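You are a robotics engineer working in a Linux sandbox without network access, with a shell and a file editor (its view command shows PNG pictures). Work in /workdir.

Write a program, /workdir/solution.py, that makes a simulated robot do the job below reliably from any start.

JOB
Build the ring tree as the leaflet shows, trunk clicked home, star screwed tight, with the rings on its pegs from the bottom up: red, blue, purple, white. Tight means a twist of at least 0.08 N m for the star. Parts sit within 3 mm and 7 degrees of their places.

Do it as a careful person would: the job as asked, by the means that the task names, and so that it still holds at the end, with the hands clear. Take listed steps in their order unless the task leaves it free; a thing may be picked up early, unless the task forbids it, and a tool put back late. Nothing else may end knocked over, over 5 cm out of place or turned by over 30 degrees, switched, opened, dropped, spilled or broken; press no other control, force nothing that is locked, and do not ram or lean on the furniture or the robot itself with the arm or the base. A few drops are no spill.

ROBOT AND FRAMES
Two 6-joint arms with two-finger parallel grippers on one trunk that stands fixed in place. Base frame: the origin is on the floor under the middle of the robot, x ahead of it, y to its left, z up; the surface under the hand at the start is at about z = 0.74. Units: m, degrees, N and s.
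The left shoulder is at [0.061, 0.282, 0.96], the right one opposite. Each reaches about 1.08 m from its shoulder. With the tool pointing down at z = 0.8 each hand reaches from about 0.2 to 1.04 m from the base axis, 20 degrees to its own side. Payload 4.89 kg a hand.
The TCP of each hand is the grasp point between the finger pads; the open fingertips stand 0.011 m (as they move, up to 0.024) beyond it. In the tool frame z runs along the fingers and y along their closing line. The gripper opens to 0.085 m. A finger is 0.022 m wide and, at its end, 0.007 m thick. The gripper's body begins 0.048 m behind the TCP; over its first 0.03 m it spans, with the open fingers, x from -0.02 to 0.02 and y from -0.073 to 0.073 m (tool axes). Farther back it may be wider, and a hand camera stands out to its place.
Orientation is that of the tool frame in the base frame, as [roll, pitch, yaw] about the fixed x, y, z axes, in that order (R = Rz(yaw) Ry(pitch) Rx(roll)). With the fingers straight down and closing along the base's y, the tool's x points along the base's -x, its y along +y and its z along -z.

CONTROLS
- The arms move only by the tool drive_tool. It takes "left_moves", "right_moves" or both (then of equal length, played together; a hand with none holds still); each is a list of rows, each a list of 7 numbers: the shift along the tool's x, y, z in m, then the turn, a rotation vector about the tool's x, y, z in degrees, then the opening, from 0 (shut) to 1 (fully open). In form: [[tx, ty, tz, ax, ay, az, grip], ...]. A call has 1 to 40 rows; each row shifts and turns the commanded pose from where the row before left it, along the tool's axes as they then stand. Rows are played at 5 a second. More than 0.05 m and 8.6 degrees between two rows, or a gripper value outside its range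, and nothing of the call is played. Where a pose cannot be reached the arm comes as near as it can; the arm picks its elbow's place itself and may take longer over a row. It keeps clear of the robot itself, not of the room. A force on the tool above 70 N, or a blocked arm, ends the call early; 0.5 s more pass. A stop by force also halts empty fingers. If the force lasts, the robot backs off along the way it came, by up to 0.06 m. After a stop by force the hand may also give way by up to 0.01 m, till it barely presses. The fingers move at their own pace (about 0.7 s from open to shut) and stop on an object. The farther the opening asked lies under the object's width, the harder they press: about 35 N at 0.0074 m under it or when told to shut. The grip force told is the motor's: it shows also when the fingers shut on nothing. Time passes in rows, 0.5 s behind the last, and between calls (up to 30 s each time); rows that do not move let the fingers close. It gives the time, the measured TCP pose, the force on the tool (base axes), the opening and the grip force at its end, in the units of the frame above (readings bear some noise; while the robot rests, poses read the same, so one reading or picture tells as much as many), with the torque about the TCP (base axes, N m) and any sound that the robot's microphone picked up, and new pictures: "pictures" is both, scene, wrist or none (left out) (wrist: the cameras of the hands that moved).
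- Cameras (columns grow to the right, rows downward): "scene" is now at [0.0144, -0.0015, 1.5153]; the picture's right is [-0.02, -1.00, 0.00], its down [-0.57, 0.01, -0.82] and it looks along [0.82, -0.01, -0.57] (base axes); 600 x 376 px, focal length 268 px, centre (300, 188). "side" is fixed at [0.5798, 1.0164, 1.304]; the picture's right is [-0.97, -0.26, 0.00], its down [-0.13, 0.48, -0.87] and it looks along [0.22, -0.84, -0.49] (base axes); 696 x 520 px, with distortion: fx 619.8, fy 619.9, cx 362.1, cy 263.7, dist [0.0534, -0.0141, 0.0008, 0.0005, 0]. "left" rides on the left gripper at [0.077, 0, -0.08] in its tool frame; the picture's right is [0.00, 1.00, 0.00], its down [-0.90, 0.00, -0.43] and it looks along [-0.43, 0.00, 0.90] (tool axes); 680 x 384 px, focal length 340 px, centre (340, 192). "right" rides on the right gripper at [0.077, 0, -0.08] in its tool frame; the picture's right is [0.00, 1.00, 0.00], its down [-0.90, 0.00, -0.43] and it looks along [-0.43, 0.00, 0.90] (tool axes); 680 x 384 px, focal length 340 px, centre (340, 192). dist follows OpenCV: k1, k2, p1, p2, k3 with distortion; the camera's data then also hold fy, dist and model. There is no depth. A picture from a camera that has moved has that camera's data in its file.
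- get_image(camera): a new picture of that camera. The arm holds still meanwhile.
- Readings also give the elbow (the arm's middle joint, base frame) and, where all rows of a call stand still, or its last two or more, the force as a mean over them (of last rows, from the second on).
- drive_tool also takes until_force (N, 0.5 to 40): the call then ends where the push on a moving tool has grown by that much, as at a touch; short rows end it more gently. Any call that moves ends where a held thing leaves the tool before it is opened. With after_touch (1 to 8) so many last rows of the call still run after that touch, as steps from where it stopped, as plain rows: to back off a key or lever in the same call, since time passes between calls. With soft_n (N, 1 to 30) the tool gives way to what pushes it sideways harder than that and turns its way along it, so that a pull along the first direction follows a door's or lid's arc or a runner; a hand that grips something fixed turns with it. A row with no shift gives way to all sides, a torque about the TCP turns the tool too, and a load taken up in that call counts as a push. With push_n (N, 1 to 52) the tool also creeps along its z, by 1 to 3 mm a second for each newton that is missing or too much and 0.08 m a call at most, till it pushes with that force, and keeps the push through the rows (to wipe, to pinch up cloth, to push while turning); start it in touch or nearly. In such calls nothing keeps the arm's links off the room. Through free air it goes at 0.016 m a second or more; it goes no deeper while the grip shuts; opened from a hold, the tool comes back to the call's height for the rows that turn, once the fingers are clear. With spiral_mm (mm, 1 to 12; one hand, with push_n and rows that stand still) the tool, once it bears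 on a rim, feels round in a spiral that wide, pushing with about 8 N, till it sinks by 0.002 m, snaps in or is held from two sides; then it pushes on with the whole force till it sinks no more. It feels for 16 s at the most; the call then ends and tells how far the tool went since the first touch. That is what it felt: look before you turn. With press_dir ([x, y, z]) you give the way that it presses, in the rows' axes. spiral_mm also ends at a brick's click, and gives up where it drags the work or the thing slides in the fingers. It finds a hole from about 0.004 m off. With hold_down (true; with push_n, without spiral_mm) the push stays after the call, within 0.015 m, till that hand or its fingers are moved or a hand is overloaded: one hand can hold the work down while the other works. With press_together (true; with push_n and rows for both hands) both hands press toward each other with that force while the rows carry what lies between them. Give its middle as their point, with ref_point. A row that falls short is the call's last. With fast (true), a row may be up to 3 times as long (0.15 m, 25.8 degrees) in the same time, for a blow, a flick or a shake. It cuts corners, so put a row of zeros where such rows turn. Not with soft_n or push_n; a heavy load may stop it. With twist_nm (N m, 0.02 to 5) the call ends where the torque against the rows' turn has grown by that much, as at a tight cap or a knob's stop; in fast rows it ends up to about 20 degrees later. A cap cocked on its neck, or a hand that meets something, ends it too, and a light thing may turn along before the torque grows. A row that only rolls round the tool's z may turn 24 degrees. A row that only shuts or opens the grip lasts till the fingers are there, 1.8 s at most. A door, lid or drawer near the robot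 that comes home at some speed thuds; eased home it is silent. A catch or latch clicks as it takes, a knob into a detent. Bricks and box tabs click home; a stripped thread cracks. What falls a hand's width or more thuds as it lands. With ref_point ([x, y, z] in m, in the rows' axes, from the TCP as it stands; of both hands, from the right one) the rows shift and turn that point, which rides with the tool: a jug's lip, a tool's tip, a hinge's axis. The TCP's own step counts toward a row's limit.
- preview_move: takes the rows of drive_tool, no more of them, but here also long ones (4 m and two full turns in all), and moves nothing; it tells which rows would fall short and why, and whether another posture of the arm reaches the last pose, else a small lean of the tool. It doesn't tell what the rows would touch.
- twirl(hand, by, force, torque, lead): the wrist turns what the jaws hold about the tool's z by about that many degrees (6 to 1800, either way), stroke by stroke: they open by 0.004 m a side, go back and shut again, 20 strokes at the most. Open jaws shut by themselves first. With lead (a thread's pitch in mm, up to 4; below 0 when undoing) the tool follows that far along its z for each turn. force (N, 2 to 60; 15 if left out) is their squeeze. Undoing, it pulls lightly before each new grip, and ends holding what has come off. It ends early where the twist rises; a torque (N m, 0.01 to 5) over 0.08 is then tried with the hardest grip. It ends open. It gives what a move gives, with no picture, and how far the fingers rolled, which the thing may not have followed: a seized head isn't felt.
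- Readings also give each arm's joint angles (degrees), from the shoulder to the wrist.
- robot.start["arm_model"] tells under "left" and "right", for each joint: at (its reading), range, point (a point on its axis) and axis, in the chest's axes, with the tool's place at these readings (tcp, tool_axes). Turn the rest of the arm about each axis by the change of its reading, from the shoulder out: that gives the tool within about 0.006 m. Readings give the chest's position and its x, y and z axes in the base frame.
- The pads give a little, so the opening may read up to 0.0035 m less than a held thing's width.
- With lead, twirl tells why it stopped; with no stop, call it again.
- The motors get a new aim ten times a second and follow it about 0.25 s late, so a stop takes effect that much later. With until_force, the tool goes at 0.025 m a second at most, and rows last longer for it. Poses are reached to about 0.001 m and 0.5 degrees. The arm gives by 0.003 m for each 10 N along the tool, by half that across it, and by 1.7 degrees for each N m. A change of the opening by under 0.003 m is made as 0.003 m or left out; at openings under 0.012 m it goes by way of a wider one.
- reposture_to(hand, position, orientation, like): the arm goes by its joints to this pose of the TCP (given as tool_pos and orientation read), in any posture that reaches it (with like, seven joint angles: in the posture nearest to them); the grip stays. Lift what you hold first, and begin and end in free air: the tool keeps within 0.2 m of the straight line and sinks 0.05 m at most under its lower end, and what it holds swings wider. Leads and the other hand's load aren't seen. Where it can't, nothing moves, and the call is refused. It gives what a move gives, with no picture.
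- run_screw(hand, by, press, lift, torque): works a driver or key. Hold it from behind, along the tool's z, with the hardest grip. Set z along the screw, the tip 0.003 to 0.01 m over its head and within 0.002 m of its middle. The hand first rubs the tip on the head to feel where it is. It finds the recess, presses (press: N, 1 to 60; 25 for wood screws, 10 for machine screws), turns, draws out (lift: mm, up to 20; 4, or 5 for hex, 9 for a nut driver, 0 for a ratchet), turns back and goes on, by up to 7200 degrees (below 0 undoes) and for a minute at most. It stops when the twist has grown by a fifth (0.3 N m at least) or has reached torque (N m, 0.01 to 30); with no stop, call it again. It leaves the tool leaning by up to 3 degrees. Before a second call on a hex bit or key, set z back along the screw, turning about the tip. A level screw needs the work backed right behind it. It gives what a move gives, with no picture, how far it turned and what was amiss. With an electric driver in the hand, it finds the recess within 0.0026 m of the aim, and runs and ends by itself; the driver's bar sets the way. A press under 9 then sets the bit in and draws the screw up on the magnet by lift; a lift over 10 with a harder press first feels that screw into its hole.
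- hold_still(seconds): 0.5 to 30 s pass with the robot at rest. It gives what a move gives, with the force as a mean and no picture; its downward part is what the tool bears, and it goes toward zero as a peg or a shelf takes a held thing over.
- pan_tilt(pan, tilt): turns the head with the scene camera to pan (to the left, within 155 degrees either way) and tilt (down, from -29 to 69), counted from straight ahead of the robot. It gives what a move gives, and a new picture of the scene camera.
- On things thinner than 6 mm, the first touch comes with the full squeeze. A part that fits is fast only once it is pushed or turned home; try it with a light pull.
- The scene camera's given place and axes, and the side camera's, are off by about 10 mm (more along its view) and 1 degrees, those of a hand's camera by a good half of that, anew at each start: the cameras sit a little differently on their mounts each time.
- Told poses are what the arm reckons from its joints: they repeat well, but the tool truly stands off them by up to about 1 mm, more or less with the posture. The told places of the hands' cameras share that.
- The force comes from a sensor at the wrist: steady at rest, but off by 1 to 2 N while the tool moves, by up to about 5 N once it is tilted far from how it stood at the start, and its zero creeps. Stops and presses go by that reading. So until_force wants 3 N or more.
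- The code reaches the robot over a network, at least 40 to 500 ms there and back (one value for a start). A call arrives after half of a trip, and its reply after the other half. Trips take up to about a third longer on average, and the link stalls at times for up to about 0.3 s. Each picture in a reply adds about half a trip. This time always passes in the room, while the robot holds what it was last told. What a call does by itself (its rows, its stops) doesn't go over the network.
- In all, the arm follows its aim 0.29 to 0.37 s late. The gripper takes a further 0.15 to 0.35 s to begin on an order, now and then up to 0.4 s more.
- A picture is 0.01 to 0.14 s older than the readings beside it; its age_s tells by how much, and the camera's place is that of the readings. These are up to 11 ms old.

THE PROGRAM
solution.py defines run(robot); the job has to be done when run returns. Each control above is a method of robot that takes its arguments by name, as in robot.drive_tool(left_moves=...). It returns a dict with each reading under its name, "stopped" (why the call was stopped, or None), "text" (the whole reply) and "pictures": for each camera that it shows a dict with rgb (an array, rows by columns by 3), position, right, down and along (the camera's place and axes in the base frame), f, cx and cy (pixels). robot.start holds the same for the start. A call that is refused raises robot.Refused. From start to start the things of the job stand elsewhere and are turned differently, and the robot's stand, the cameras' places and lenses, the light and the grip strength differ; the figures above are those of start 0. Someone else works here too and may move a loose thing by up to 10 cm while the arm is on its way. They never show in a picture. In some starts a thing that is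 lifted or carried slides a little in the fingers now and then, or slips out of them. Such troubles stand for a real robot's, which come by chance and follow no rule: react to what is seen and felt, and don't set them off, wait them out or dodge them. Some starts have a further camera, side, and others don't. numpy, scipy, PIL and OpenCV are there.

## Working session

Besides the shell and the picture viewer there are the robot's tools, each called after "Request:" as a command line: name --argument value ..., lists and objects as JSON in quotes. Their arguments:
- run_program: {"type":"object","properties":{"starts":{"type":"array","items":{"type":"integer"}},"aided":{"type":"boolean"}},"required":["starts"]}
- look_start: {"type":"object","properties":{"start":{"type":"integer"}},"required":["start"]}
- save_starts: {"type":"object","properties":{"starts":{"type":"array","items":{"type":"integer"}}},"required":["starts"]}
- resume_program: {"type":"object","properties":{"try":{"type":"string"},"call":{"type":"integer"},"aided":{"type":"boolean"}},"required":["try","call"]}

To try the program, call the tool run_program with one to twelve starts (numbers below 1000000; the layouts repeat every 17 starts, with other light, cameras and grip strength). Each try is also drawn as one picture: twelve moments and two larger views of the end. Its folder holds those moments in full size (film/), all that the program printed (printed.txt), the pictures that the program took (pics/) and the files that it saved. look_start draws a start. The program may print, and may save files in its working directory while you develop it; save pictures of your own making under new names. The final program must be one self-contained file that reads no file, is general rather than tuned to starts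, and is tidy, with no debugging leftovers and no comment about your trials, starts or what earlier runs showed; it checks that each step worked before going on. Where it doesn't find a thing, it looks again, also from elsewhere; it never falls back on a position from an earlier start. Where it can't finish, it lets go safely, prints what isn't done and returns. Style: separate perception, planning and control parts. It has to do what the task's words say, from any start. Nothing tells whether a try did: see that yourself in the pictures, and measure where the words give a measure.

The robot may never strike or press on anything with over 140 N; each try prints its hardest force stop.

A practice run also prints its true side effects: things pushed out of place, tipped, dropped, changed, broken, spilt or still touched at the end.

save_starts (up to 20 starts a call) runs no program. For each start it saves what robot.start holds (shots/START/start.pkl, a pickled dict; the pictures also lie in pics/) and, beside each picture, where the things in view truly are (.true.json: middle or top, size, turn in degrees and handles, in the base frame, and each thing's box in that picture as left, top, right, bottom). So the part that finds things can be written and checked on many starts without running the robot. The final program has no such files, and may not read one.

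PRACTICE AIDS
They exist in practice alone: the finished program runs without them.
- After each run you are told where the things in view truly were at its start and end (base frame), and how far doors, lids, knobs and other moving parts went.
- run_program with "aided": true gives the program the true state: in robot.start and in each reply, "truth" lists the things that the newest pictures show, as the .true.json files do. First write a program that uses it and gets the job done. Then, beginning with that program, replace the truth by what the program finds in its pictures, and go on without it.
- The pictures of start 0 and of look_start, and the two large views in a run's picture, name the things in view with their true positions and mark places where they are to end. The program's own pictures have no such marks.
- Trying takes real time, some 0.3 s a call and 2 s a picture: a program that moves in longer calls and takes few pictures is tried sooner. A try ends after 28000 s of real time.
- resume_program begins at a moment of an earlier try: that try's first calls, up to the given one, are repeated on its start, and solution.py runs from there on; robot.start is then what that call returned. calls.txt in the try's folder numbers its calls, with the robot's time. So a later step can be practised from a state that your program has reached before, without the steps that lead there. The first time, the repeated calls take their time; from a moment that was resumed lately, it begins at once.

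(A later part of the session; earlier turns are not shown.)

```bash
cd /workdir && sed -n 1,420p src/p2_perception.py
```

```text
# ======================================================================================
# 2. Perception
# ======================================================================================

FREE = 1.0
FIXED = 1e-5
LEVEL = np.eye(3)[:2]
GOOD_SCORE = 0.42


def resting(kind, pose):
    """How far the fit of a part on the table may stray: along x, y, z (m) and about x, y, z (rad)."""
    return np.array([FREE, FREE, 0.0004, FIXED, FIXED, FIXED if kind in ("bead", "ring") and lean(pose) < 1 else FREE])


def ramp(value, low, high):
    return np.clip((value - low) / (high - low), 0, 1)


def sample(image, pixels):
    """Bilinear samples of an image at an array of (column, row) pixels."""
    flat = pixels.reshape(len(pixels), -1, 2).astype(np.float32)
    values = cv2.remap(image, flat, None, cv2.INTER_LINEAR, borderMode=cv2.BORDER_REPLICATE)
    return values.reshape(pixels.shape[:-1] + image.shape[2:])


class View:
    """A picture of a hand's camera, with the tool's pose and opening at that time."""

    carried = ()

    def __init__(self, picture, opening, mount):
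        axes = Rotation.from_matrix(np.c_[picture["right"], picture["down"], picture["along"]]).as_matrix()
        self.tool = make_pose(picture["position"], axes) @ inverse(NOMINAL_MOUNT)
        self.mount = mount
        self.opening = round(opening, 3)
        self.rgb = np.asarray(picture["rgb"])
        self.focal = picture["f"]
        self.centre = np.array([picture["cx"], picture["cy"]]) - 0.5
        self.size = np.array(self.rgb.shape[1::-1])

    @property
    def camera(self):
        return self.tool @ self.mount

    @property
    def riders(self):
        """The hand and what it carries, each as (shape, pose)."""
        return [(hand_shape(self.opening), self.tool), *self.carried]

    def project(self, points):
        local = apply(inverse(self.camera), points)
        return local[..., :2] / np.maximum(local[..., 2:], 1e-3) * self.focal + self.centre

    def rays(self, pixels):
        return np.c_[(pixels - self.centre) / self.focal, np.ones(len(pixels))]

    def on_plane(self, pixels, height):
        """Where the rays through the pixels meet a level plane."""
        camera = self.camera
        rays = self.rays(np.atleast_2d(pixels)) @ camera[:3, :3].T
        return camera[:3, 3] + rays * ((height - camera[2, 3]) / np.minimum(rays[:, 2:], -1e-3))

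    def contains(self, pixels, margin=3):
        return np.all((pixels > margin) & (pixels < self.size - 1 - margin), axis=-1)

    def shows(self, point):
        """Whether a point lies in the picture, near enough to make out a part there."""
        return bool(self.contains(self.project(point))) and np.linalg.norm(point - self.camera[:3, 3]) < 0.65

    @cached_property
    def smooth(self):
        return cv2.GaussianBlur(self.rgb.astype(np.float32), (0, 0), 0.7)

    @cached_property
    def tint(self):
        """Log red/green, log blue/green and brightness, each relative to the white table."""
        logs = np.log(self.smooth + 6)
        chroma = logs[..., [0, 2]] - logs[..., 1:2]
        light = self.smooth.mean(axis=2)
        pale = np.abs(chroma).max(axis=2) < 0.3
        white = pale & (light >= np.percentile(light[pale], 60)) if pale.any() else ~pale
        return np.dstack([chroma - np.median(chroma[white], axis=0), light / np.median(light[white])])

    @cached_property
    def likeness(self):
        """For each paint, how much each pixel looks like it (0 to 1)."""
        red, blue, light = np.moveaxis(self.tint, 2, 0)
        warm = ramp(red, -0.1, 0.05) * ramp(red + 0.5 * blue, 0.65, 0.4)
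        maps = {"green": ramp(-red, 0.11, 0.3) * ramp(blue, 0.2, 0.0),
                "red": ramp(red + 0.5 * blue, 0.45, 0.8),
                "brown": ramp(light, 0.68, 0.48) * ramp(red, 0.9, 0.6) * ramp(red, -0.2, -0.05),
                "wood": warm * ramp(red - blue, 0.2, 0.5),
                "gold": warm * ramp(-blue, 0.15, 0.55),
                "dark": ramp(light, 0.65, 0.4) * ramp(np.abs(red) + np.abs(blue), 0.6, 0.35)}
        return {name: values.astype(np.float32) for name, values in maps.items()}

    def trace(self, pixels, things):
        """Depth, paint and index of the nearest of the (shape, pose) things at each pixel."""
        rays = self.rays(pixels).astype(np.float32)
        low, high = rays[:, :2].min(axis=0), rays[:, :2].max(axis=0)
        depth, paint, index = np.full(len(rays), np.inf), np.full(len(rays), "", "U8"), np.full(len(rays), -1)
        to_camera = inverse(self.camera)
        for number, (shape, pose) in enumerate(things):
            corners = apply(to_camera @ pose, shape.triangles)
            flat = corners[..., :2] / np.maximum(corners[..., 2:], 1e-3)
            normals = np.cross(corners[:, 1] - corners[:, 0], corners[:, 2] - corners[:, 0])
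            offsets = np.sum(normals * corners[:, 0], axis=1)
            keep = np.flatnonzero((offsets < 0) & np.all((flat.max(axis=1) > low) & (flat.min(axis=1) < high), axis=1))
            if not len(keep):
                continue
            inside = np.ones((len(rays), len(keep)), bool)
            for k in range(3):
                inside &= rays @ np.cross(corners[keep, k - 1], corners[keep, k]).T.astype(np.float32) <= 0
            ray, face = np.nonzero(inside)
            face = keep[face]
            reach = offsets[face] / np.minimum(np.sum(rays[ray] * normals[face], axis=1), -1e-15)
            order = [k for k in np.argsort(-reach) if reach[k] < depth[ray[k]]]
            depth[ray[order]], paint[ray[order]], index[ray[order]] = reach[order], shape.paints[face[order]], number
        return depth, paint, index


class Outline:
    """The edges that some rigidly joined pieces should show in a view, and the paints beside them."""

    GAP = 2.0

    def __init__(self, view, pieces, pose, others=(), with_hand=True, most=350):
        self.view, self.pose = view, pose
        eye = apply(inverse(pose), view.camera[:3, 3])
        points, tangents, contours = [], [], []
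        for shape, place in pieces:
            sight = apply(inverse(place), eye) - shape.points
            a, b = np.sum(sight * shape.normal_a, axis=1) > 0, np.sum(sight * shape.normal_b, axis=1) > 0
            shown = (a ^ b) | (a & b & shape.creases)
            points.append(apply(place, shape.points[shown]))
            tangents.append(shape.tangents[shown] @ place[:3, :3].T)
            contours.append((a ^ b)[shown])
        points, tangents, contours = map(np.concatenate, (points, tangents, contours))
        total = len(points)
        keep = np.flatnonzero(view.contains(view.project(apply(pose, points)), 5))
        in_frame = len(keep) / total
        keep = keep[np.linspace(0, len(keep) - 1, min(len(keep), most)).astype(int)]
        self.points, self.contours, self.share = points[keep], contours[keep], 0.0
        self.pixels = view.project(apply(pose, self.points))
        along = view.project(apply(pose, self.points + 1e-4 * tangents[keep])) - self.pixels
        self.normals = along[:, ::-1] * (-1, 1) / np.maximum(np.linalg.norm(along, axis=1, keepdims=True), 1e-9)
        self.paints = np.full((2, len(keep)), "", "U8")
        if len(keep):
            things = [(shape, pose @ place) for shape, place in pieces] + list(others)
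            self._drop_hidden(pose, things + view.riders * with_hand, len(pieces))
            self.share *= in_frame

    def _drop_hidden(self, pose, things, own):
        probes = np.concatenate([self.pixels + step * self.normals for step in (self.GAP, -self.GAP, 0.3, -0.3)])
        depth, paint, index = (values.reshape(4, -1) for values in self.view.trace(probes, things))
        nearer = depth < apply(inverse(self.view.camera) @ pose, self.points)[:, 2] - 0.002
        covered = (nearer[:2] & (index[:2] >= own)).any(axis=0)
        shown = ~covered & ~(nearer[2] & nearer[3])
        self.share = 1 - covered.mean()
        self.paints = paint[:2]
        self.keep(shown)

    def keep(self, chosen):
        self.points, self.pixels, self.normals, self.contours = (
            values[chosen] for values in (self.points, self.pixels, self.normals, self.contours))
        self.paints = self.paints[:, chosen]

    def scores(self, shifts=np.zeros((1, 3)), gap=GAP):
        """How well the paints change across the edges as they should, for each shift of the edges' points."""
        total, count = np.zeros(shifts.shape[-2]), 0
        pixels = self.view.project(apply(self.pose, self.points)[:, None] + shifts)
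        for name, likeness in self.view.likeness.items():
            sides = (self.paints[0] == name).astype(int) - (self.paints[1] == name)
            if sides.any():
                at, step = pixels[sides != 0], (gap * sides[:, None] * self.normals)[sides != 0][:, None]
                total += np.sum(sample(likeness, at + step) - sample(likeness, at - step), axis=0)
                count += np.count_nonzero(sides)
        return total / max(count, 15)

    def best_shift(self, radius, axes=LEVEL):
        """The best shift within the radius along two axes, and its score."""
        best, step = np.zeros(3), min(0.003, max(0.0004, radius / 12))
        for reach, spacing in ((radius, step), (step, step / 4)):
            steps = np.arange(-round(reach / spacing), round(reach / spacing) + 1) * spacing
            shifts = best + np.stack(np.meshgrid(steps, steps), axis=-1).reshape(-1, 2) @ axes
            scores = self.scores(shifts)
            chosen = np.argmax(scores - 0.03 * np.linalg.norm(shifts, axis=1) / radius)
            best = shifts[chosen]
        return best, float(scores[chosen])

    def _agreement(self, lines):
        """For places along each edge's normal, whether the paints change there the way they should."""
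        agreement = np.where(self.paints[0] == self.paints[1], 0.5, 1.0)[:, None] * np.ones(lines.shape[1])
        for name, likeness in self.view.likeness.items():
            sides = (self.paints[0] == name).astype(int) - (self.paints[1] == name)
            if sides.any():
                at, gap = lines[sides != 0], (1.2 * sides[:, None] * self.normals)[sides != 0][:, None]
                agreement[sides != 0] *= 0.05 + ramp(sample(likeness, at + gap) - sample(likeness, at - gap), -0.1, 0.3)
        return agreement

    def match(self, pose, reach):
        """Seeks the sharpest change of colour across each edge: (points, normals, pixels, weights)."""
        view = self.view
        pixels = view.project(apply(pose, self.points))
        if not len(pixels):
            return self.points, self.normals, pixels, np.zeros(0)
        offsets = np.arange(-reach - 1, reach + 1.01, 0.25)
        lines = pixels[:, None] + offsets[:, None] * self.normals[:, None]
        along = self.normals[:, None, ::-1] * (-1, 1)
        colours = sum(sample(view.smooth, lines + k * along) for k in (-1, 0, 1)) / 3
        change = np.linalg.norm(colours[:, 6:] - colours[:, :-6], axis=2)
        offsets = offsets[3:-3]
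        peaks = (change[:, 1:-1] >= change[:, :-2]) & (change[:, 1:-1] > change[:, 2:])
        nearness = np.exp(-0.5 * (offsets[1:-1] / (0.8 * reach)) ** 2)
        agreement = self._agreement(lines[:, 4:-4])
        merit = peaks * change[:, 1:-1] * nearness * agreement
        rows, best = np.arange(len(pixels)), merit.argmax(axis=1) + 1
        before, peak, after = (change[rows, best + k] for k in (-1, 0, 1))
        found = offsets[best] + 0.125 * (before - after) / np.minimum(before - 2 * peak + after, -1e-6)
        weights = peaks.any(axis=1) * ramp(peak, 5, 25) * agreement[rows, best - 1] * np.where(self.contours, 1, 0.3)
        good = weights > 0
        return self.points[good], self.normals[good], (pixels + found[:, None] * self.normals)[good], weights[good]

    def snugness(self):
        """The share of the edges that lie right on a change of colour."""
        points, _, pixels, weights = self.match(self.pose, 2)
        misses = np.linalg.norm(self.view.project(apply(self.pose, points)) - pixels, axis=1)
        return weights @ np.exp(-0.5 * (misses / 0.8) ** 2) / max(10, np.where(self.contours, 1, 0.3).sum())


@dataclass
class Fit:
    pose: np.ndarray
    score: float
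    share: float
    edges: int = 0
    snug: float = 0.0

    @property
    def good(self):
        return self.score >= GOOD_SCORE


def alone(kind):
    return [(shape_of(kind), np.eye(4))]


def as_things(parts):
    return [(part.shape, part.pose) for part in parts]


def centre_of(pieces):
    shape, place = pieces[0]
    return apply(place, (shape.low + shape.high) / 2)


def refine(views, pieces, pose, slack, others=(), axes=np.eye(4), reaches=(3, 2, 1.5), prior=None):
    """Moves the pieces until their edges lie on those in the views.

    slack holds the pose near the prior (by default the given pose), along and about the given axes.
    """
    prior = pose if prior is None else prior
    pivot = make_pose(apply(prior, centre_of(pieces)), axes[:3, :3])
    local = inverse(pivot) @ prior
    start = inverse(pivot) @ pose @ inverse(local)
    step = np.r_[start[:3, 3], Rotation.from_matrix(start[:3, :3]).as_rotvec()]
    for stage, reach in enumerate(reaches):
        if stage in (0, len(reaches) - 1):
            outlines = [Outline(view, pieces, pose, others) for view in views]
        matches = [outline.match(pose, reach) for outline in outlines]
        weights = np.concatenate([match[3] * 60 / max(60, len(match[3])) for match in matches])

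        def misses(values):
            moved = pivot @ twist(values) @ local
            return np.concatenate([np.sum((view.project(apply(moved, points)) - pixels) * normals, axis=1)
                                   for view, (points, normals, pixels, _) in zip(views, matches)])

        slopes = np.stack([(misses(step + 1e-5 * axis) - misses(step)) / 1e-5 for axis in np.eye(6)], axis=1)
        stiffness = 0.7 ** 2 / np.minimum(slack, [0.03] * 3 + [0.5] * 3) ** 2
        for _ in range(4):
            errors = misses(step)
            trust = weights / (1 + (errors / (0.35 * reach)) ** 2)
            step -= np.linalg.solve(slopes.T @ (slopes * trust[:, None]) + np.diag(stiffness),
                                    slopes.T @ (trust * errors) + stiffness * step)
        pose = pivot @ twist(step) @ local
    return judge(views, pieces, pose, others)


def judge(views, pieces, pose, others=()):
    """How well the views bear out that the pieces are at this pose."""
    outlines = [Outline(view, pieces, pose, others) for view in views]
    counts = [len(outline.points) + 1e-6 for outline in outlines]
    score, snug = np.average([(outline.scores()[0], outline.snugness()) for outline in outlines], 0, counts)
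    return Fit(pose, score, max(outline.share for outline in outlines), int(max(counts)), snug)


def search(view, pieces, pose, radius, turns=(0,), others=(), axes=LEVEL):
    """The best pose within a radius along two axes, turned about the third by one of the turns."""
    middle, best = apply(pose, centre_of(pieces)), None
    for degrees in sorted(turns, key=abs):
        turned = twist(np.r_[middle, np.cross(*axes) * math.radians(degrees)]) @ shift(*-middle) @ pose
        outline = Outline(view, pieces, turned, others, most=200)
        offset, score = outline.best_shift(radius, axes)
        if best is None or score > best.score + 0.01:
            best = Fit(shift(*offset) @ turned, score, outline.share)
    return best


def locate(view, kind, pose, radius, yaws=(0,), others=()):
    """Finds a part that rests on the table near the given pose."""
    rough = search(view, alone(kind), pose, radius, yaws, others)
    if rough.score < 0.5 * GOOD_SCORE:
        return rough
    return refine([view], alone(kind), rough.pose, resting(kind, pose), others)


def likelier(expected, *rivals):
    """The expected fit, unless a rival is clearly better."""
    rival = max(rivals, key=lambda fit: fit.snug, default=expected)
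    return rival if rival.snug > expected.snug + 0.2 and rival.good else expected


def follow_load(view, kind, pose, others=()):
    """Finds a held part near where it should be; it can slide and turn only between the pads.

    One picture tells its distance poorly, so that is kept unless the part has clearly slid.
    """
    pieces, slack = alone(kind), np.array([0.004, 0.0003, 0.004, 0.003, 0.03, 0.003])
    sight = apply(inverse(view.tool) @ pose, centre_of(pieces)) - view.mount[:3, 3]
    facing = view.tool @ turn("y", math.degrees(math.atan2(sight[0], sight[2])))
    rough = search(view, pieces, pose, 0.012, (0, -4, 4, -9, 9, -15, 15), others, view.tool[:3, [0, 2]].T)
    kept = refine([view], pieces, pose, np.array([0.0002, 0.0001, FIXED, 0.001, 0.002, 0.001]), others, facing)
    slid = [refine([view], pieces, start, slack, others, view.tool, (6, 4, 3, 2, 1.5)) for start in (pose, rough.pose)]
    before, *after = (view.project(apply(fit.pose, shape_of(kind).skin)) for fit in (kept, *slid))
    return likelier(kept, *[fit for fit, pixels in zip(slid, after)
                            if np.abs(pixels - before)[view.contains(before)].max(initial=0) > 2.5])


def follow_tree(views, tree, others=(), radius=0.015, turns=(0, -3, 3)):
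    """Finds the tree within a radius of where it last stood, going by the last view first; gives its base's pose."""
    base = tree[0].pose
    pieces = [(part.shape, inverse(base) @ part.pose) for part in tree]
    slack = np.array([0.0005, 0.0005, 0.0003, FIXED, FIXED, 0.005])
    near = search(views[-1], pieces, base, 0.003, (0,), others, views[-1].camera[:3, :2].T)
    far = search(views[-1], pieces, base, radius, turns, others)
    return likelier(refine(views, pieces, near.pose, slack, others, prior=base),
                    refine(views, pieces, far.pose, 6 * slack, others))


def find_tree(views, tree):
    """Finds the tree in the two views that face it best, even if it was moved some way."""
    middle = tree[0].middle
    views = sorted(views, key=lambda view: unit(middle - view.camera[:3, 3]) @ view.camera[:3, 2])[-2:]
    fit = follow_tree(views, tree)
    return fit if fit.good else follow_tree(views, tree, (), 0.11, range(-42, 43, 6))


def follow_bough(views, bough, others=()):
    """Fits a bough on the tree, within the play that it has on the trunk."""
    return refine(views, alone(bough.kind), bough.pose, np.array([0.0006, 0.0006, 0.0004, 0.002, 0.002, 0.02]), others)


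def presence(view, kind, pose, others=()):
    """How well a view bears out that a part is at this pose, give or take a little."""
    return search(view, alone(kind), pose, 0.0015, (0,), others, view.camera[:3, :2].T).score


# ---- finding loose parts

def blobs(view, paint, height, least_area):
    """Patches of a paint, each as its points on a level plane at that height over the table."""
    mask = cv2.morphologyEx((view.likeness[paint] > 0.5).astype(np.uint8), cv2.MORPH_CLOSE, np.ones((3, 3)))
    count, labels, stats, _ = cv2.connectedComponentsWithStats(mask)
    for label in range(1, count):
        if stats[label, cv2.CC_STAT_AREA] < 8:
            continue
        points = view.on_plane(np.argwhere(labels == label)[:, ::-1].astype(float), TABLE_Z + height)
        sight = np.median(points, axis=0) - view.camera[:3, 3]
        reach = np.linalg.norm(sight)
        if reach < 0.75 and len(points) * (reach / view.focal) ** 2 > least_area and -sight[2] > 0.35 * reach:
            yield points[:, :2]


def spread(points):
    """Middle, bearing, length and width of the smallest rectangle round the points."""
    middle, (length, width), angle = cv2.minAreaRect(points.astype(np.float32) * 1000)
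    if width > length:
        length, width, angle = width, length, angle + 90
    return np.array(middle) / 1000, angle, length / 1000, width / 1000


def guesses(view, kinds):
    """Guesses at loose parts from patches of colour: (kind, pose, radius, yaws) to search from."""
    for points in blobs(view, "red", 0.042, 1.2e-3) if "base" in kinds else ():
        middle, _, length, _ = spread(points)
        if length < 0.11:
            yield "base", on_table(*middle), 0.012, range(0, 90, 8)
    for points in blobs(view, "green", 0.009, 6e-4):
        middle, angle, length, width = spread(points)
        for kind, true_length in BOUGH_LENGTHS.items():
            if abs(length - true_length) < 0.022 and width < 0.06:
                yaws = range(-40, 41, 8) if kind == "top bough" else (-3, 0, 3)
                yield kind, on_table(*middle, angle), 0.008, yaws
    for points in blobs(view, "wood", 0.012, 2.5e-4):
        middle, angle, length, width = spread(points)
        if 0.19 < length < 0.26 and width < 0.07:
            yield "trunk", on_table(*middle, angle) @ lying("trunk"), 0.015, (-2, 0, 2)
        elif 0.024 < width and length < 0.11:
            ends = [0] if length < 0.07 else [-0.25 * length, 0.25 * length]
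            for along in ends:
                yield "bead", on_table(*middle, angle) @ shift(along), 0.014, (0,)
    for points in blobs(view, "gold", 0.009, 2e-5):
        middle, angle, length, width = spread(points)
        if 0.012 < length < 0.045:
            yield "ring", on_table(*middle), 0.012, (0,)
        elif 0.045 < length < 0.095 and width > 0.033:
            yield "star", on_table(*middle) @ lying("star"), 0.012, range(0, 360, 12)
```

```bash
cd /workdir && sed -n 420,760p src/p2_perception.py
```

```text
            yield "star", on_table(*middle) @ lying("star"), 0.012, range(0, 360, 12)


def overlap(a, b):
    """Whether two parts would have to share their space."""
    if np.linalg.norm(a.middle - b.middle) > 0.25:
        return False
    return any(np.all((inside > first.shape.low + 0.003) & (inside < first.shape.high - 0.003), axis=1).mean() > 0.05
               or np.linalg.norm((first.middle - second.middle)[:2]) < 0.015
               for first, second in ((a, b), (b, a))
               for inside in [apply(inverse(first.pose), second.skin)])


def stud_marks(views, trunk):
    """How sharply something stands out from the table where the trunk's stud should be."""
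    axis = apply(trunk, [(0, 0, TRUNK_LENGTH + along) for along in np.linspace(0.005, 0.01, 4)])
    marks = []
    for view in views:
        across = unit(np.cross(trunk[:3, 2], axis[0] - view.camera[:3, 3]))
        pixels = view.project(axis[:, None] + np.linspace(-0.006, 0.006, 7)[:, None] * across)
        hiding = [(shape_of("bead"), trunk @ shift(z=TRUNK_LENGTH - BEAD_HEIGHT)), *view.riders]
        if view.shows(axis[0]) and view.contains(pixels).all() and view.trace(pixels.reshape(-1, 2), hiding)[2].max() < 0:
            marks.append(np.abs(np.diff(sample(view.tint, pixels)[..., 2], axis=1)).max(axis=1).mean())
    return np.mean(marks) if marks else 0.08


def stud_foremost(views, trunk):
    """A lying trunk's pose, turned end for end if the stud shows at the other end."""
    return max((trunk, trunk @ shift(z=TRUNK_LENGTH) @ turn("x", 180)), key=lambda pose: stud_marks(views, pose))


def sightings(view, kinds, others=()):
    """The loose parts of these kinds that a view shows, best first."""
    found = []
    for kind, pose, radius, yaws in guesses(view, kinds):
        if kind in kinds and not any(part.score > 0.7 and overlap(part, Part(kind, pose)) for part in found):
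            fit = locate(view, kind, pose, radius, yaws, others)
            if fit.good and fit.share > 0.6:
                found.append(Part(kind, fit.pose, fit.score * fit.share))
    return sorted(found, key=lambda part: -part.score)


def confirm(views, part, others=()):
    """Fits a loose part to all the views that should show it, and scores it by them."""
    showing = [view for view in views if view.shows(part.middle)
               and Outline(view, alone(part.kind), part.pose, others, most=60).share > 0.55]
    if not showing:
        return replace(part, score=0.7 * part.score)
    pose = refine(showing, alone(part.kind), part.pose, resting(part.kind, part.pose), others).pose
    if part.kind == "trunk":
        pose = stud_foremost(views, pose)
    scores = [Outline(view, alone(part.kind), pose, others, most=160).best_shift(0.005)[1] for view in showing]
    return replace(part, pose=pose, score=np.mean(scores) * (1 - 0.3 / len(showing)))


def find_parts(views, wanted, others=(), known=()):
    """The parts resting in their usual way that the views agree on; wanted tells how many there are of each kind."""
    candidates, found = [], []
    seen = [part for view in views for part in sightings(view, wanted, others)]
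    for part in sorted(seen, key=lambda part: -part.score):
        if not any(part.kind == other.kind and distance(part.pose, other.pose) < 0.008 for other in candidates):
            candidates.append(part)
    confirmed = [confirm(views, part, others) for part in candidates]
    for part in sorted(confirmed, key=lambda part: (part.kind == "ring", -part.score)):
        room = sum(other.kind == part.kind for other in found) < wanted[part.kind]
        if room and part.score > 0.7 * GOOD_SCORE and not any(overlap(part, other) for other in [*found, *known]):
            found.append(part)
    return found


def band_votes(view, pose, others=()):
    """How many pixels of a ring's band speak for each of the ring colours."""
    around = circle(48)
    facing = around @ apply(inverse(pose), view.camera[:3, 3])[:2]
    around = around[facing > 0.5 * facing.max()]
    points = np.concatenate([np.c_[0.0117 * around, np.full(len(around), z)] for z in (0.003, 0.0045, 0.006)])
    pixels = view.project(apply(pose, points))
    things = [(shape_of("ring"), pose), *view.riders, *others]
    pixels = pixels[view.contains(pixels)]
    pixels = pixels[view.trace(pixels, things)[1] == "band"] if len(pixels) else pixels
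    if len(pixels) < 6:
        return np.zeros(len(RING_COLOURS))
    tints = sample(np.ascontiguousarray(view.tint[..., :2]), pixels)
    hues = np.degrees(np.arctan2(tints[:, 1], tints[:, 0]))
    strength = np.linalg.norm(tints, axis=1)
    votes = [ramp(strength, 0.15, 0.35) * ramp(np.abs(hues - hue), 38, 22) for hue in (-12, 118, 52)]
    votes.append(ramp(strength, 0.25, 0.12))
    height = np.linalg.norm(np.diff(view.project(apply(pose, [(0, 0, 0), (0, 0, 0.0085)])), axis=0))
    return np.mean(votes, axis=1) * max(0.0, height - 2.5)


def name_colours(rings, colours):
    """Shares the colours out among the rings, as their votes fit best."""
    if rings:
        votes = np.array([ring.colour_votes / (ring.colour_votes.sum() + 1) for ring in rings])
        rows, columns = linear_sum_assignment(-votes[:, [RING_COLOURS.index(colour) for colour in colours]])
        for row, column in zip(rows, columns):
            rings[row].colour = colours[column]


def find_leaflet(views, parts):
    """The frame at the middle of the leaflet's lower edge: the nearest long dark line behind the parts."""
    step = 0.003
    xs = np.arange(np.median([part.middle[0] for part in parts]), 1.25, step)
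    ys = np.arange(*ROOM_Y, 3 * step)
    grid = np.dstack([*np.meshgrid(xs, ys, indexing="ij"), np.full((len(xs), len(ys)), TABLE_Z)])
    lines = np.zeros(grid.shape[:2], np.float32)
    for view in views:
        light, pixels = np.ascontiguousarray(view.tint[..., 2]), view.project(grid)
        grooves = cv2.morphologyEx(light, cv2.MORPH_BLACKHAT, np.ones((7, 1)))
        pale = cv2.erode(light, np.ones((9, 9))) > 0.35
        lines = np.maximum(lines, ramp(sample(grooves * pale, pixels), 0.04, 0.1) * view.contains(pixels))
    lines = cv2.dilate(lines, np.ones((2, 1)))
    along = np.arange(-round(LEAFLET_WIDTH / 6 / step), round(LEAFLET_WIDTH / 6 / step) + 1)
    options = []
    for yaw in range(-20, 21):
        kernel = np.zeros((2 * len(along) + 1, len(along)), np.float32)
        kernel[len(along) - np.round(3 * along * math.tan(math.radians(yaw))).astype(int), along - along[0]] = 1
        scores = cv2.filter2D(lines, -1, kernel / len(along), borderType=cv2.BORDER_CONSTANT)
        options += [(xs[i] - 0.1 * scores[i, j], xs[i], ys[j], yaw) for i, j in np.argwhere(scores > 0.75)]
    return on_table(*min(options)[1:]) if options else None


# ---- finding parts that have fallen, however they lie

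VOXEL = 0.004
LOOKALIKES = {"green": ["green"], "wood": ["wood", "gold", "band", "red"], "gold": ["wood", "gold", "band", "red"]}


def paint_of(kind):
    return "green" if kind in BOUGH_LENGTHS else "wood" if kind in ("trunk", "bead") else "gold"


def is_long(kind):
    return kind == "trunk" or kind in BOUGH_LENGTHS


def silhouette(view, things, paints=None):
    """The pixels on or right beside the (shape, pose) things, or only their faces with those paints."""
    mask = np.zeros(view.rgb.shape[:2], np.uint8)
    for shape, pose in things:
        faces = shape.triangles if paints is None else shape.triangles[np.isin(shape.paints, paints)]
        for corners in np.clip(view.project(apply(pose, faces)), -1e4, 1e4).round().astype(np.int32):
            cv2.fillConvexPoly(mask, corners, 1)
    return cv2.dilate(mask, np.ones((7, 7))) > 0


def evidence(view, paint, things):
    """For each pixel: 1 where a paint shows that no known thing accounts for, -1 where there is surely none, else 0."""
    painted = view.likeness[paint] * (1 - view.likeness["brown"] * silhouette(view, things, ["brown"])) > 0.45
    painted &= ~silhouette(view, things + view.riders, LOOKALIKES[paint] + ["plain", "hand"])
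    painted = cv2.morphologyEx(painted.astype(np.uint8), cv2.MORPH_CLOSE, np.ones((7, 7)))
    _, labels = cv2.connectedComponents(cv2.dilate(painted, np.ones((3, 3))))
    background = np.isin(labels, np.r_[0, labels[0], labels[-1], labels[:, 0], labels[:, -1]])
    return (~background).astype(np.int8) - ((labels == 0) & ~silhouette(view, things + view.riders))


def stray_clouds(views, paint, things, low, high):
    """The clouds of points within a box at which the views agree on something unknown of a paint; the surest first."""
    grid = np.stack(np.meshgrid(*map(np.arange, low, high, [VOXEL] * 3), indexing="ij"), axis=-1)
    points = grid.reshape(-1, 3)
    votes, alive = np.zeros(len(points), int), np.arange(len(points))
    for view in views:
        pixels = view.project(points[alive])
        inside = view.contains(pixels)
        columns, rows = pixels[inside].round().astype(int).T
        verdicts = evidence(view, paint, things)[rows, columns]
        votes[alive[inside]] += np.where(verdicts < 0, -3, verdicts)
        alive = alive[votes[alive] > -5]
    votes = np.where((votes > 1) | (points[:, 2] < TABLE_Z + 0.015), np.maximum(votes, 0), 0).reshape(grid.shape[:3])
    labels, count = ndimage.label(votes, np.ones((3, 3, 3)))
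    weights = ndimage.sum_labels(votes ** 3, labels, np.arange(1, count + 1))
    return [grid[(labels == label) & (2 * votes >= votes[labels == label].max())] for label in 1 + np.argsort(-weights)[:6]]


def axis_through(cloud):
    """The middle, direction and length of the longest straight bar that most of a cloud of points lies in."""
    ends = cloud[np.random.default_rng(0).integers(len(cloud), size=(200, 2))] + [(0, 0, 0), (1e-4, 0, 0)]
    bar = max((cloud[np.linalg.norm(np.cross(cloud - a, unit(b - a)), axis=1) < 0.016] for a, b in ends), key=len)
    middle = bar.mean(axis=0)
    axis = np.linalg.eigh((bar - middle).T @ (bar - middle))[1][:, -1]
    first, last = np.percentile((bar - middle) @ axis, (0.5, 99.5))
    return middle + axis * (first + last) / 2, axis, last - first


def ways_to_lie(kind, cloud):
    """Poses in which a part might fill a cloud of points."""
    if is_long(kind):
        middle, axis, length = axis_through(cloud)
        spare = abs(np.ptp(shape_of(kind).skin, axis=0).max() - length) / 2
        middles = [middle + along * axis for along in np.linspace(-spare, spare, 1 + 2 * round(spare / 0.03))]
        middles = middles if len(middles) > 1 else [middle]
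        along = turn("z", bearing(axis)) @ turn("y", -math.degrees(math.asin(axis[2])))
        rolls = (0, 45) if kind == "trunk" else (0, 35, -35, 90, -90, 120, -120, 180)
        attitudes = [along @ turn("x", roll) @ lying(kind) for roll in rolls]
    elif kind == "star":
        tilts = [turn("y", tilt) @ turn("z", roll) for tilt, roll in ((0, 0), (99, 90), (76, 0), (70, 55))]
        middles, attitudes = [cloud.mean(axis=0)], [turn("z", yaw) @ tilt for tilt in tilts for yaw in range(0, 360, 30)]
    else:
        tilted = [turn("z", yaw) @ turn("y", tilt) for tilt in (45, 90, 135) for yaw in range(0, 180, 30)]
        middles, attitudes = [cloud.mean(axis=0)], [np.eye(4), *tilted]
    return [shift(*(middle - apply(attitude, centre_of(alone(kind))))) @ attitude
            for middle in middles for attitude in attitudes]


def jiggled(views, kind, pose, others, reaches):
    """Tries ever smaller moves of a part in all directions, and follows those that all views like: (score, pose)."""
    pieces, scatter = alone(kind), np.random.default_rng(0)
    half = (shape_of(kind).high - shape_of(kind).low) / 2
    levers = np.maximum([max(half[1:]), max(half[::2]), max(half[:2])], 0.03)
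    for reach in reaches:
        middle = apply(pose, centre_of(pieces))
        moves = scatter.normal(size=(500, 6)) * reach * scatter.random((500, 1)) ** 0.3
        moves[:, 3:] = (moves[:, 3:] / levers) @ pose[:3, :3].T
        scores = np.zeros(len(moves))
        for view in views:
            outline = Outline(view, pieces, pose, others, most=110)
            shifts = moves[:, :3] + np.cross(moves[:, 3:], (apply(pose, outline.points) - middle)[:, None])
            gap = np.clip(min(reach, 0.35 * half[1]) * view.focal / np.linalg.norm(middle - view.camera[:3, 3]), 2, 8)
            scores += outline.scores(shifts, gap) / len(views)
        best = np.argsort(-scores)[:8]
        pose = shift(*middle) @ twist(moves[best].mean(axis=0)) @ shift(*-middle) @ pose
        pose = raised(pose, max(0.0, TABLE_Z + laid(kind, pose)[2, 3] - pose[2, 3]))
    return scores[best].mean(), pose


def fit_stray(views, kind, cloud, others):
    """The best fit of a part, lying in any way, to the views of a cloud of points."""
    poses = ways_to_lie(kind, cloud)
    for reaches, kept in (((0.009, 0.006), 8), ((0.007, 0.005, 0.003, 0.002, 0.001), 3)):
        results = sorted((jiggled(views, kind, pose, others, reaches) for pose in poses), key=lambda result: -result[0])
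        poses = [pose for _, pose in results[:kept]]
    fits = [refine(views, alone(kind), pose, np.full(6, FREE), others, reaches=(5, 4, 3, 2, 1.5)) for pose in poses]
    best = settled(views, kind, max(fits, key=lambda fit: fit.score + fit.snug), others)
    return replace(best, pose=stud_foremost(views, best.pose)) if kind == "trunk" else best


def settled(views, kind, fit, others):
    """A fit made to touch the table if it nearly does, and to lie in the usual way unless it clearly doesn't."""
    height = fit.pose[2, 3] - laid(kind, fit.pose)[2, 3] - TABLE_Z
    if height < 0.004:
        slack = np.array([FREE, FREE, 0.0003, 0.01, 0.01, FREE])
        fit = refine(views, alone(kind), fit.pose, slack, others, prior=raised(fit.pose, -height))
    frame = min((fit.pose @ twin @ inverse(lying(kind)) for twin in symmetries(kind, flipped=True)), key=lean)
    if height > 0.004 or lean(frame) > 12:
        return fit
    usual = on_table(*frame[:2, 3], bearing(frame[:3, 0])) @ lying(kind)
    return likelier(refine(views, alone(kind), usual, resting(kind, usual), others, reaches=(4, 3, 2, 1.5)), fit)


def identify(views, close, kinds, cloud, others):
    """The part of one of these kinds that some close views show at a cloud of points; or None."""
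    fits = {}
    for kind in kinds:
        margin = np.array([0.14, 0.14, 0.05]) if is_long(kind) else 0.015
        low, high = np.maximum(cloud.min(axis=0) - margin, (0, -1, TABLE_Z + 0.002)), cloud.max(axis=0) + margin
        clouds = stray_clouds(views, paint_of(kind), others, low, high)[:3 if is_long(kind) else 1] or [cloud]
        fits[kind] = fit_stray(close, kind, np.concatenate(clouds), others)
    kind = max(fits, key=lambda kind: fits[kind].score + fits[kind].snug)
    sure = fits[kind].score > 0.8 * GOOD_SCORE and fits[kind].snug > 0.35 and fits[kind].share > 0.4
    return Part(kind, fits[kind].pose, fits[kind].score) if sure else None


# ---- calibration of a hand's camera

@cache
def pad_shape(side):
    """The end of an open finger, with its rounded corners."""
    tip, corner = fingertip(FULL_OPENING) - 0.0003, 0.005
    arc = circle(24)[:7] * corner + (PAD_HALF_WIDTH - corner, tip - corner)
    section = np.vstack([arc, arc[::-1] * (-1, 1), [(-PAD_HALF_WIDTH, tip - 0.03), (PAD_HALF_WIDTH, tip - 0.03)]])
    low, high = sorted((side * FULL_OPENING / 2, side * (FULL_OPENING / 2 + 0.006)))
    return Shape(loft(section, [(0, low), (1, low), (1, high), (0, high)], "dark", turn("x", 90)))


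def pad_outline(view, side):
    """The edges at the tip and round the inner face of an open finger, which stand free in the picture."""
    outline = Outline(view, [(pad_shape(side), np.eye(4))], view.tool, with_hand=False)
    behind_tip = fingertip(FULL_OPENING) - outline.points[:, 2]
    inner_face = np.abs(outline.points[:, 1]) < FULL_OPENING / 2 + 1e-4
    outline.keep(outline.contours & (behind_tip < 0.022) & (inner_face | (behind_tip < 0.004)))
    return outline


def fit_mount(views, pad_matches, base_matches=(), base=np.eye(4), scale=1.0):
    """Sets the views' mount, and finds the base's pose, so that all matched edges agree."""
    start = views[0].mount

    def misses(values):
        errors = [np.r_[values[:3] / 0.02, values[3:6] / 0.01, values[6:] / 0.1] * 0.3]
        for matches, on_hand in ((base_matches, False), (pad_matches, True)):
            for view, (points, normals, pixels, weights) in matches:
                view.mount = start @ twist(values[:6])
                pose = view.tool if on_hand else base @ shift(*values[6:9]) @ turn("z", math.degrees(values[9]))
                errors.append(np.sum((view.project(apply(pose, points)) - pixels) * normals, axis=1) * np.sqrt(weights))
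        return np.concatenate(errors)

    best = least_squares(misses, np.zeros(10), loss="cauchy", f_scale=scale, x_scale="jac", max_nfev=25).x
    for view in views:
        view.mount = start @ twist(best[:6])
    return base @ shift(*best[6:9]) @ turn("z", math.degrees(best[9]))


def match_pads(views, reach):
    return [(view, pad_outline(view, side).match(view.tool, reach)) for view in views for side in (1, -1)]


def calibrate_on_fingers(views):
    """Roughly places the camera on the hand, from where the open fingers show."""
    matches = []
    for view, side in itertools.product(views, (1, -1)):
        outline = pad_outline(view, side)
        offset, score = outline.best_shift(0.014, view.camera[:3, :2].T)
        if score > GOOD_SCORE:
            pixels = view.project(apply(view.tool, outline.points) + offset)
            matches.append((view, (outline.points, outline.normals, pixels, score)))
    fit_mount(views, matches, scale=3.0)
    for reach in (4, 2):
        fit_mount(views, match_pads(views, reach), scale=reach / 3)
    return views[0].mount


def calibrate_on_base(views, base_poses):
    """Places the camera on the hand from views of the base, given its pose in each; also returns the base's fit."""
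    base, matches = base_poses[0], []
    for view, pose in zip(views, base_poses):
        pose = min((pose @ twin for twin in symmetries("base")), key=lambda other: angle_between(base, other))
        matches.append((view, Outline(view, alone("base"), pose).match(pose, 3)))
    for reach in (4, 2, 1.5):
        base = fit_mount(views, match_pads(views, reach), matches, base, reach / 3)
        matches = [(view, Outline(view, alone("base"), base).match(base, reach)) for view in views]
    return views[0].mount, judge(views, alone("base"), base)
```

```bash
cd /workdir && cat src/p3_planning.py
```

```text
# ======================================================================================
# 3. Planning
# ======================================================================================

# ---- the arms

SIDES = {"left": 1, "right": -1}
UPPER_ARM, FOREARM, WRIST_OFFSET, WRIST_DROP, HAND_LENGTH = 0.425, 0.392, 0.134, 0.1, 0.242
JOINTS_LOW = np.array([-100, -60, 16, -55, 22, -168])
JOINTS_HIGH = np.array([100, 100, 155, 262, 158, 168])
LINK_RADII = np.array([0.06, 0.06, 0.048, 0.045, 0.045, 0.042])


def arm_origin(side):
    return np.array([0.06, 0.42 * SIDES[side], 0.96])


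def arm_at(side, joints):
    """The tool's pose for these joint angles, and the two ends of each link."""
    sign = SIDES[side]
    swing, shoulder, elbow, pitch, yaw, roll = np.radians(joints)
    ahead = np.array([math.cos(swing), -sign * math.sin(swing), 0])
    inward = sign * np.array([ahead[1], -ahead[0], 0])
    slope = shoulder + elbow - pitch
    drop = math.cos(slope) * ahead - math.sin(slope) * UP
    fingers = (-math.sin(slope) * ahead - math.cos(slope) * UP) * math.sin(yaw) + inward * math.cos(yaw)
    x_axis = -drop * math.cos(roll) + sign * np.cross(fingers, drop) * math.sin(roll)
    origin = arm_origin(side)
    at_elbow = origin + UPPER_ARM * (math.sin(shoulder) * ahead + math.cos(shoulder) * UP)
    wrist_1 = at_elbow + FOREARM * (math.sin(shoulder + elbow) * ahead + math.cos(shoulder + elbow) * UP)
    wrist_2 = wrist_1 + WRIST_OFFSET * inward
    wrist_3 = wrist_2 + WRIST_DROP * drop
    links = [(origin + 0.138 * inward, at_elbow + 0.138 * inward), (at_elbow + 0.16 * inward, at_elbow - 0.02 * inward),
             (at_elbow, wrist_1), (wrist_1 - 0.03 * inward, wrist_2), (wrist_2 - 0.03 * drop, wrist_3),
             (wrist_3 - 0.03 * fingers, wrist_3 + 0.11 * fingers)]
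    tool = make_pose(wrist_3 + HAND_LENGTH * fingers, np.c_[x_axis, np.cross(fingers, x_axis), fingers])
    return tool, np.array(links)


def joints_for(side, tool, leeway=0.0):
    """The joint angles that bring the tool there, or None. Leeway lets them come nearer to their limits."""
    sign, fingers = SIDES[side], tool[:3, 2]
    reach = tool[:3, 3] - HAND_LENGTH * fingers - arm_origin(side)
    heading = math.atan2(reach[1], reach[0]) + sign * math.asin(min(1.0, WRIST_OFFSET / math.hypot(*reach[:2])))
    ahead = np.array([math.cos(heading), math.sin(heading), 0])
    slope = math.atan2(-fingers @ ahead, -fingers[2])
    drop = math.cos(slope) * ahead - math.sin(slope) * UP
    out, up = (reach - WRIST_DROP * drop) @ ahead, reach[2] - WRIST_DROP * drop[2]
    cosine = (out ** 2 + up ** 2 - UPPER_ARM ** 2 - FOREARM ** 2) / (2 * UPPER_ARM * FOREARM)
    if abs(cosine) > 1:
        return None
    elbow = math.acos(cosine)
    shoulder = math.atan2(out, up) - math.atan2(FOREARM * math.sin(elbow), UPPER_ARM + FOREARM * cosine)
    yaw = math.acos(min(1.0, max(-1.0, sign * (fingers[0] * ahead[1] - fingers[1] * ahead[0]))))
    roll = math.atan2(-sign * tool[:3, 1] @ drop, -tool[:3, 0] @ drop)
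    joints = np.degrees([-sign * heading, shoulder, elbow, shoulder + elbow - slope, yaw, roll])
    return joints if np.all((joints > JOINTS_LOW - leeway) & (joints < JOINTS_HIGH + leeway)) else None


def strain(joints):
    """A cost for postures near a stretched elbow, a straight wrist or the end of the roll."""
    return float(ramp(joints[2], 40, 16) + ramp(abs(joints[4] - 90), 40, 68) + ramp(abs(joints[5]), 130, 168)
                 + abs(joints[5]) / 600)


def between(start, end, share):
    """A pose on the straight line from start to end."""
    swing = Rotation.from_matrix(start[:3, :3].T @ end[:3, :3]).as_rotvec()
    return make_pose(start[:3, 3] + share * (end[:3, 3] - start[:3, 3]),
                     start[:3, :3] @ Rotation.from_rotvec(share * swing).as_matrix())


# ---- clearance

TIGHT, ROOMY, AMPLE = 0.003, 0.012, 0.03
LEEWAY = 6.0
FINGER_BOXES = 4


@cache
def hand_boxes(opening):
    """Middles, half sizes and corners of the boxes that make up the hand."""
    boxes = np.array(finger_boxes(opening) + BODY_BOXES)
    corners = np.concatenate([list(itertools.product(*box.T)) for box in boxes])
    return boxes.mean(axis=1), (boxes[:, 1] - boxes[:, 0]) / 2, corners


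def gap_to_hand(points, opening, first_box=0):
    """The least distance from points in the tool frame to the hand."""
    middles, halves, corners = hand_boxes(round(opening, 3))
    points = points[np.all((points > corners.min(axis=0) - AMPLE) & (points < corners.max(axis=0) + AMPLE), axis=1)]
    outside = np.maximum(np.abs(points[:, None] - middles[first_box:]) - halves[first_box:], 0)
    return math.sqrt(np.einsum("ijk,ijk->ij", outside, outside).min(initial=AMPLE ** 2))


def gap_to_links(points, radii, links, link_radii):
    along = links[:, 1] - links[:, 0]
    offsets = points[:, None] - links[:, 0]
    shares = np.clip(np.einsum("ijk,jk->ij", offsets, along) / np.sum(along ** 2, axis=1), 0, 1)
    gaps = np.linalg.norm(offsets - shares[..., None] * along, axis=2) - link_radii - np.reshape(radii, (-1, 1))
    return gaps.min(initial=AMPLE)


class Space:
    """The room that one arm has, among the parts, the table, the leaflet and the other arm."""

    def __init__(self, side, points, leaflet, other_joints=None, floor=TABLE_Z):
        self.side, self.floor = side, floor
        self.to_leaflet = inverse(leaflet @ turn("y", LEAFLET_LEAN))
        self.points = np.concatenate([points, np.zeros((1, 3))])
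        self.index = cKDTree(self.points)
        self.coarse = thinned(self.points, 0.012)
        self.other, self.other_radii = np.zeros((0, 3)), np.zeros(0)
        if other_joints is not None:
            links, radii = self._with_hand(*arm_at(other_side(side), other_joints))
            shares = np.linspace(0, 1, 9)[:, None, None]
            self.other = (links[:, 0] + shares * (links[:, 1] - links[:, 0])).reshape(-1, 3)
            self.other_radii = np.tile(radii, len(shares)) + 0.015

    @staticmethod
    def _with_hand(tool, links):
        hand = apply(tool, [(0.02, 0, -0.09), (0, 0, -0.05)])
        return np.concatenate([links, hand[None]]), np.r_[LINK_RADII, 0.085]

    def _gap_to_room(self, points, radii=0.0):
        """The gap to the walls and to the leaflet, which leans back behind the parts."""
        local = apply(self.to_leaflet, points)
        leaflet = np.maximum(-local[:, 0], np.abs(local[:, 1]) - LEAFLET_WIDTH / 2 - 0.025) - 0.004
        return np.min(np.minimum(leaflet, np.minimum(points[:, 1] - ROOM_Y[0], ROOM_Y[1] - points[:, 1])) - radii)

    def gap(self, joints, opening, load=None, low=False):
        """The least gap round the arm, the hand and its load (points in the tool frame), up to AMPLE.

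        With low, the fingers may come down to the table.
        """
        tool, links = arm_at(self.side, joints)
        corners = apply(tool, hand_boxes(round(opening, 3))[2])
        ends, radii = links[2:].reshape(-1, 3), np.repeat(LINK_RADII[2:], 2)
        near = self.points[self.index.query_ball_point(apply(tool, (0.02, 0, -0.05)), 0.15)]
        gaps = [gap_to_hand(apply(inverse(tool), near), opening),
                gap_to_links(self.coarse, 0.006, links[2:], LINK_RADII[2:]),
                gap_to_links(self.other, self.other_radii, *self._with_hand(tool, links)),
                self._gap_to_room(corners), self._gap_to_room(ends, radii),
                np.min(ends[:, 2] - radii) - self.floor - 0.01,
                corners[8 * FINGER_BOXES:, 2].min() - self.floor - 0.003,
                AMPLE if low and corners[:, 2].min() > self.floor + 0.0005 else corners[:, 2].min() - self.floor]
        if load is not None:
            points = apply(tool, load)
            gaps += [self.index.query(points, distance_upper_bound=AMPLE + 0.002)[0].min() - 0.002,
                     points[:, 2].min() - self.floor, self._gap_to_room(points),
                     np.min(np.linalg.norm(points[::8, None] - self.other, axis=2) - self.other_radii, initial=AMPLE),
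                     gap_to_links(points, 0.0, links[:5], LINK_RADII[:5])]
        return float(min(gaps))

    def gap_at(self, tool, opening, load=None, leeway=0.0):
        joints = joints_for(self.side, tool, leeway)
        return -1.0 if joints is None else self.gap(joints, opening, load)

    def gap_along(self, start, end, opening, leeway=0.0, least=TIGHT):
        """The narrowest gap on a straight line, or the first under the least; negative if the arm can't follow."""
        narrowest, previous = AMPLE, None
        for share in np.linspace(0, 1, 2 + int(distance(start, end) / 0.012)):
            joints = joints_for(self.side, between(start, end, share), leeway)
            if joints is None or (previous is not None and np.abs(joints - previous).max() > 30):
                return -1.0
            narrowest, previous = min(narrowest, self.gap(joints, opening, low=True)), joints
            if narrowest < least:
                break
        return narrowest

    def way_out(self, tool, opening, leeway=0.0, least=TIGHT):
        """A free pose in a straight line up or back from the tool's, and the gap on the way; or None."""
        for direction in (UP, UP - tool[:3, 2], -tool[:3, 2])[2 * (abs(tool[2, 1]) > 0.3):]:
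            end = shift(*(0.07 * unit(direction))) @ tool
            if self.gap_at(end, opening, leeway=leeway) >= ROOMY:
                gap = self.gap_along(tool, end, opening, leeway, least)
                if gap >= least:
                    return end, gap
        return None

    # ---- routes through free air

    def _travel(self, a, b):
        """About how far the fastest point of the hand goes between two postures."""
        return float(np.linalg.norm(np.radians(a - b) * (0.8, 0.8, 0.5, 0.3, 0.3, 0.15)))

    def _passable(self, a, b, opening, load, needed):
        count = 2 + int(self._travel(a, b) / 0.015)
        shares = sorted(np.arange(1, count) / count, key=lambda share: abs(share - 0.5))
        return all(self.gap(a + share * (b - a), opening, load) >= needed for share in shares[::3] + shares)

    def _waypoints(self, start, goal, tries):
        """Postures to route by: over and short of both ends, then scattered ones between them."""
        ends = [arm_at(self.side, joints)[0] for joints in (start, goal)]
        ends.append(arm_at(self.side, (start + goal) / 2)[0])
        inward = [unit((arm_origin(self.side) - tool[:3, 3]) * (1, 1, 0)) for tool in ends]
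        moves = [(0.05, 0), (0.12, 0.02), (0.2, 0.05), (0.3, 0.08), (0.03, 0.1), (0.15, 0.18), (0.3, 0.22)]
        poses = [shift(*(up * UP + back * toward)) @ tool for tool, toward in zip(ends, inward) for up, back in moves]
        nodes = [joints for joints in (joints_for(self.side, pose) for pose in poses) if joints is not None]
        scatter = np.random.default_rng(tries)
        for _ in range(tries):
            joints = start + scatter.random(6) * (goal - start) + scatter.normal((0, -15, 0, 0, 0, 0), 18)
            nodes.append(np.clip(joints, JOINTS_LOW, JOINTS_HIGH))
        return nodes

    def route(self, start, goal, opening, load=None):
        """The postures to pass, in straight lines of the joints, from start to goal; or None."""
        at_ends = min(self.gap(start, opening, load), self.gap(goal, opening, load))
        needed = min(0.02, 0.8 * at_ends, at_ends - 0.001)
        for tries in (0, 60):
            nodes = [start, goal] + [joints for joints in self._waypoints(start, goal, tries)
                                     if self.gap(joints, opening, load) >= 0.02]
            queue, came_from = [(0.0, 0.0, 0, 0)], {}
            while queue and 1 not in came_from:
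                _, cost, node, parent = heapq.heappop(queue)
                if node in came_from or not self._passable(nodes[parent], nodes[node], opening, load, needed):
                    continue
                came_from[node] = parent
                for following in set(range(len(nodes))) - set(came_from):
                    further = cost + self._travel(nodes[node], nodes[following]) + 0.05
                    heapq.heappush(queue, (further + self._travel(nodes[following], goal), further, following, node))
            if 1 in came_from:
                path = [1]
                while path[-1] != 0:
                    path.append(came_from[path[-1]])
                return [nodes[node] for node in reversed(path)]
        return None


def other_side(side):
    return "right" if side == "left" else "left"


def viewpoints(space, mount, target, reach, slants, azimuths, load=None):
    """Tool poses from which the camera sees the target from that far, slanted from the vertical; easiest first."""
    options = []
    for slant, azimuth, roll in itertools.product(slants, azimuths, (0, 180)):
        camera = shift(*target) @ aim(azimuth, slant, roll) @ turn("z", 90) @ shift(z=-reach)
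        tool = camera @ inverse(mount)
        joints = joints_for(space.side, tool)
        if joints is not None and space.gap(joints, FULL_OPENING, load) >= AMPLE - 1e-6:
            options.append((strain(joints) + abs(180 - lean(tool)) / 90 + 0.1 * slants.index(slant), tool))
    return [tool for _, tool in sorted(options, key=lambda option: option[0])]
```

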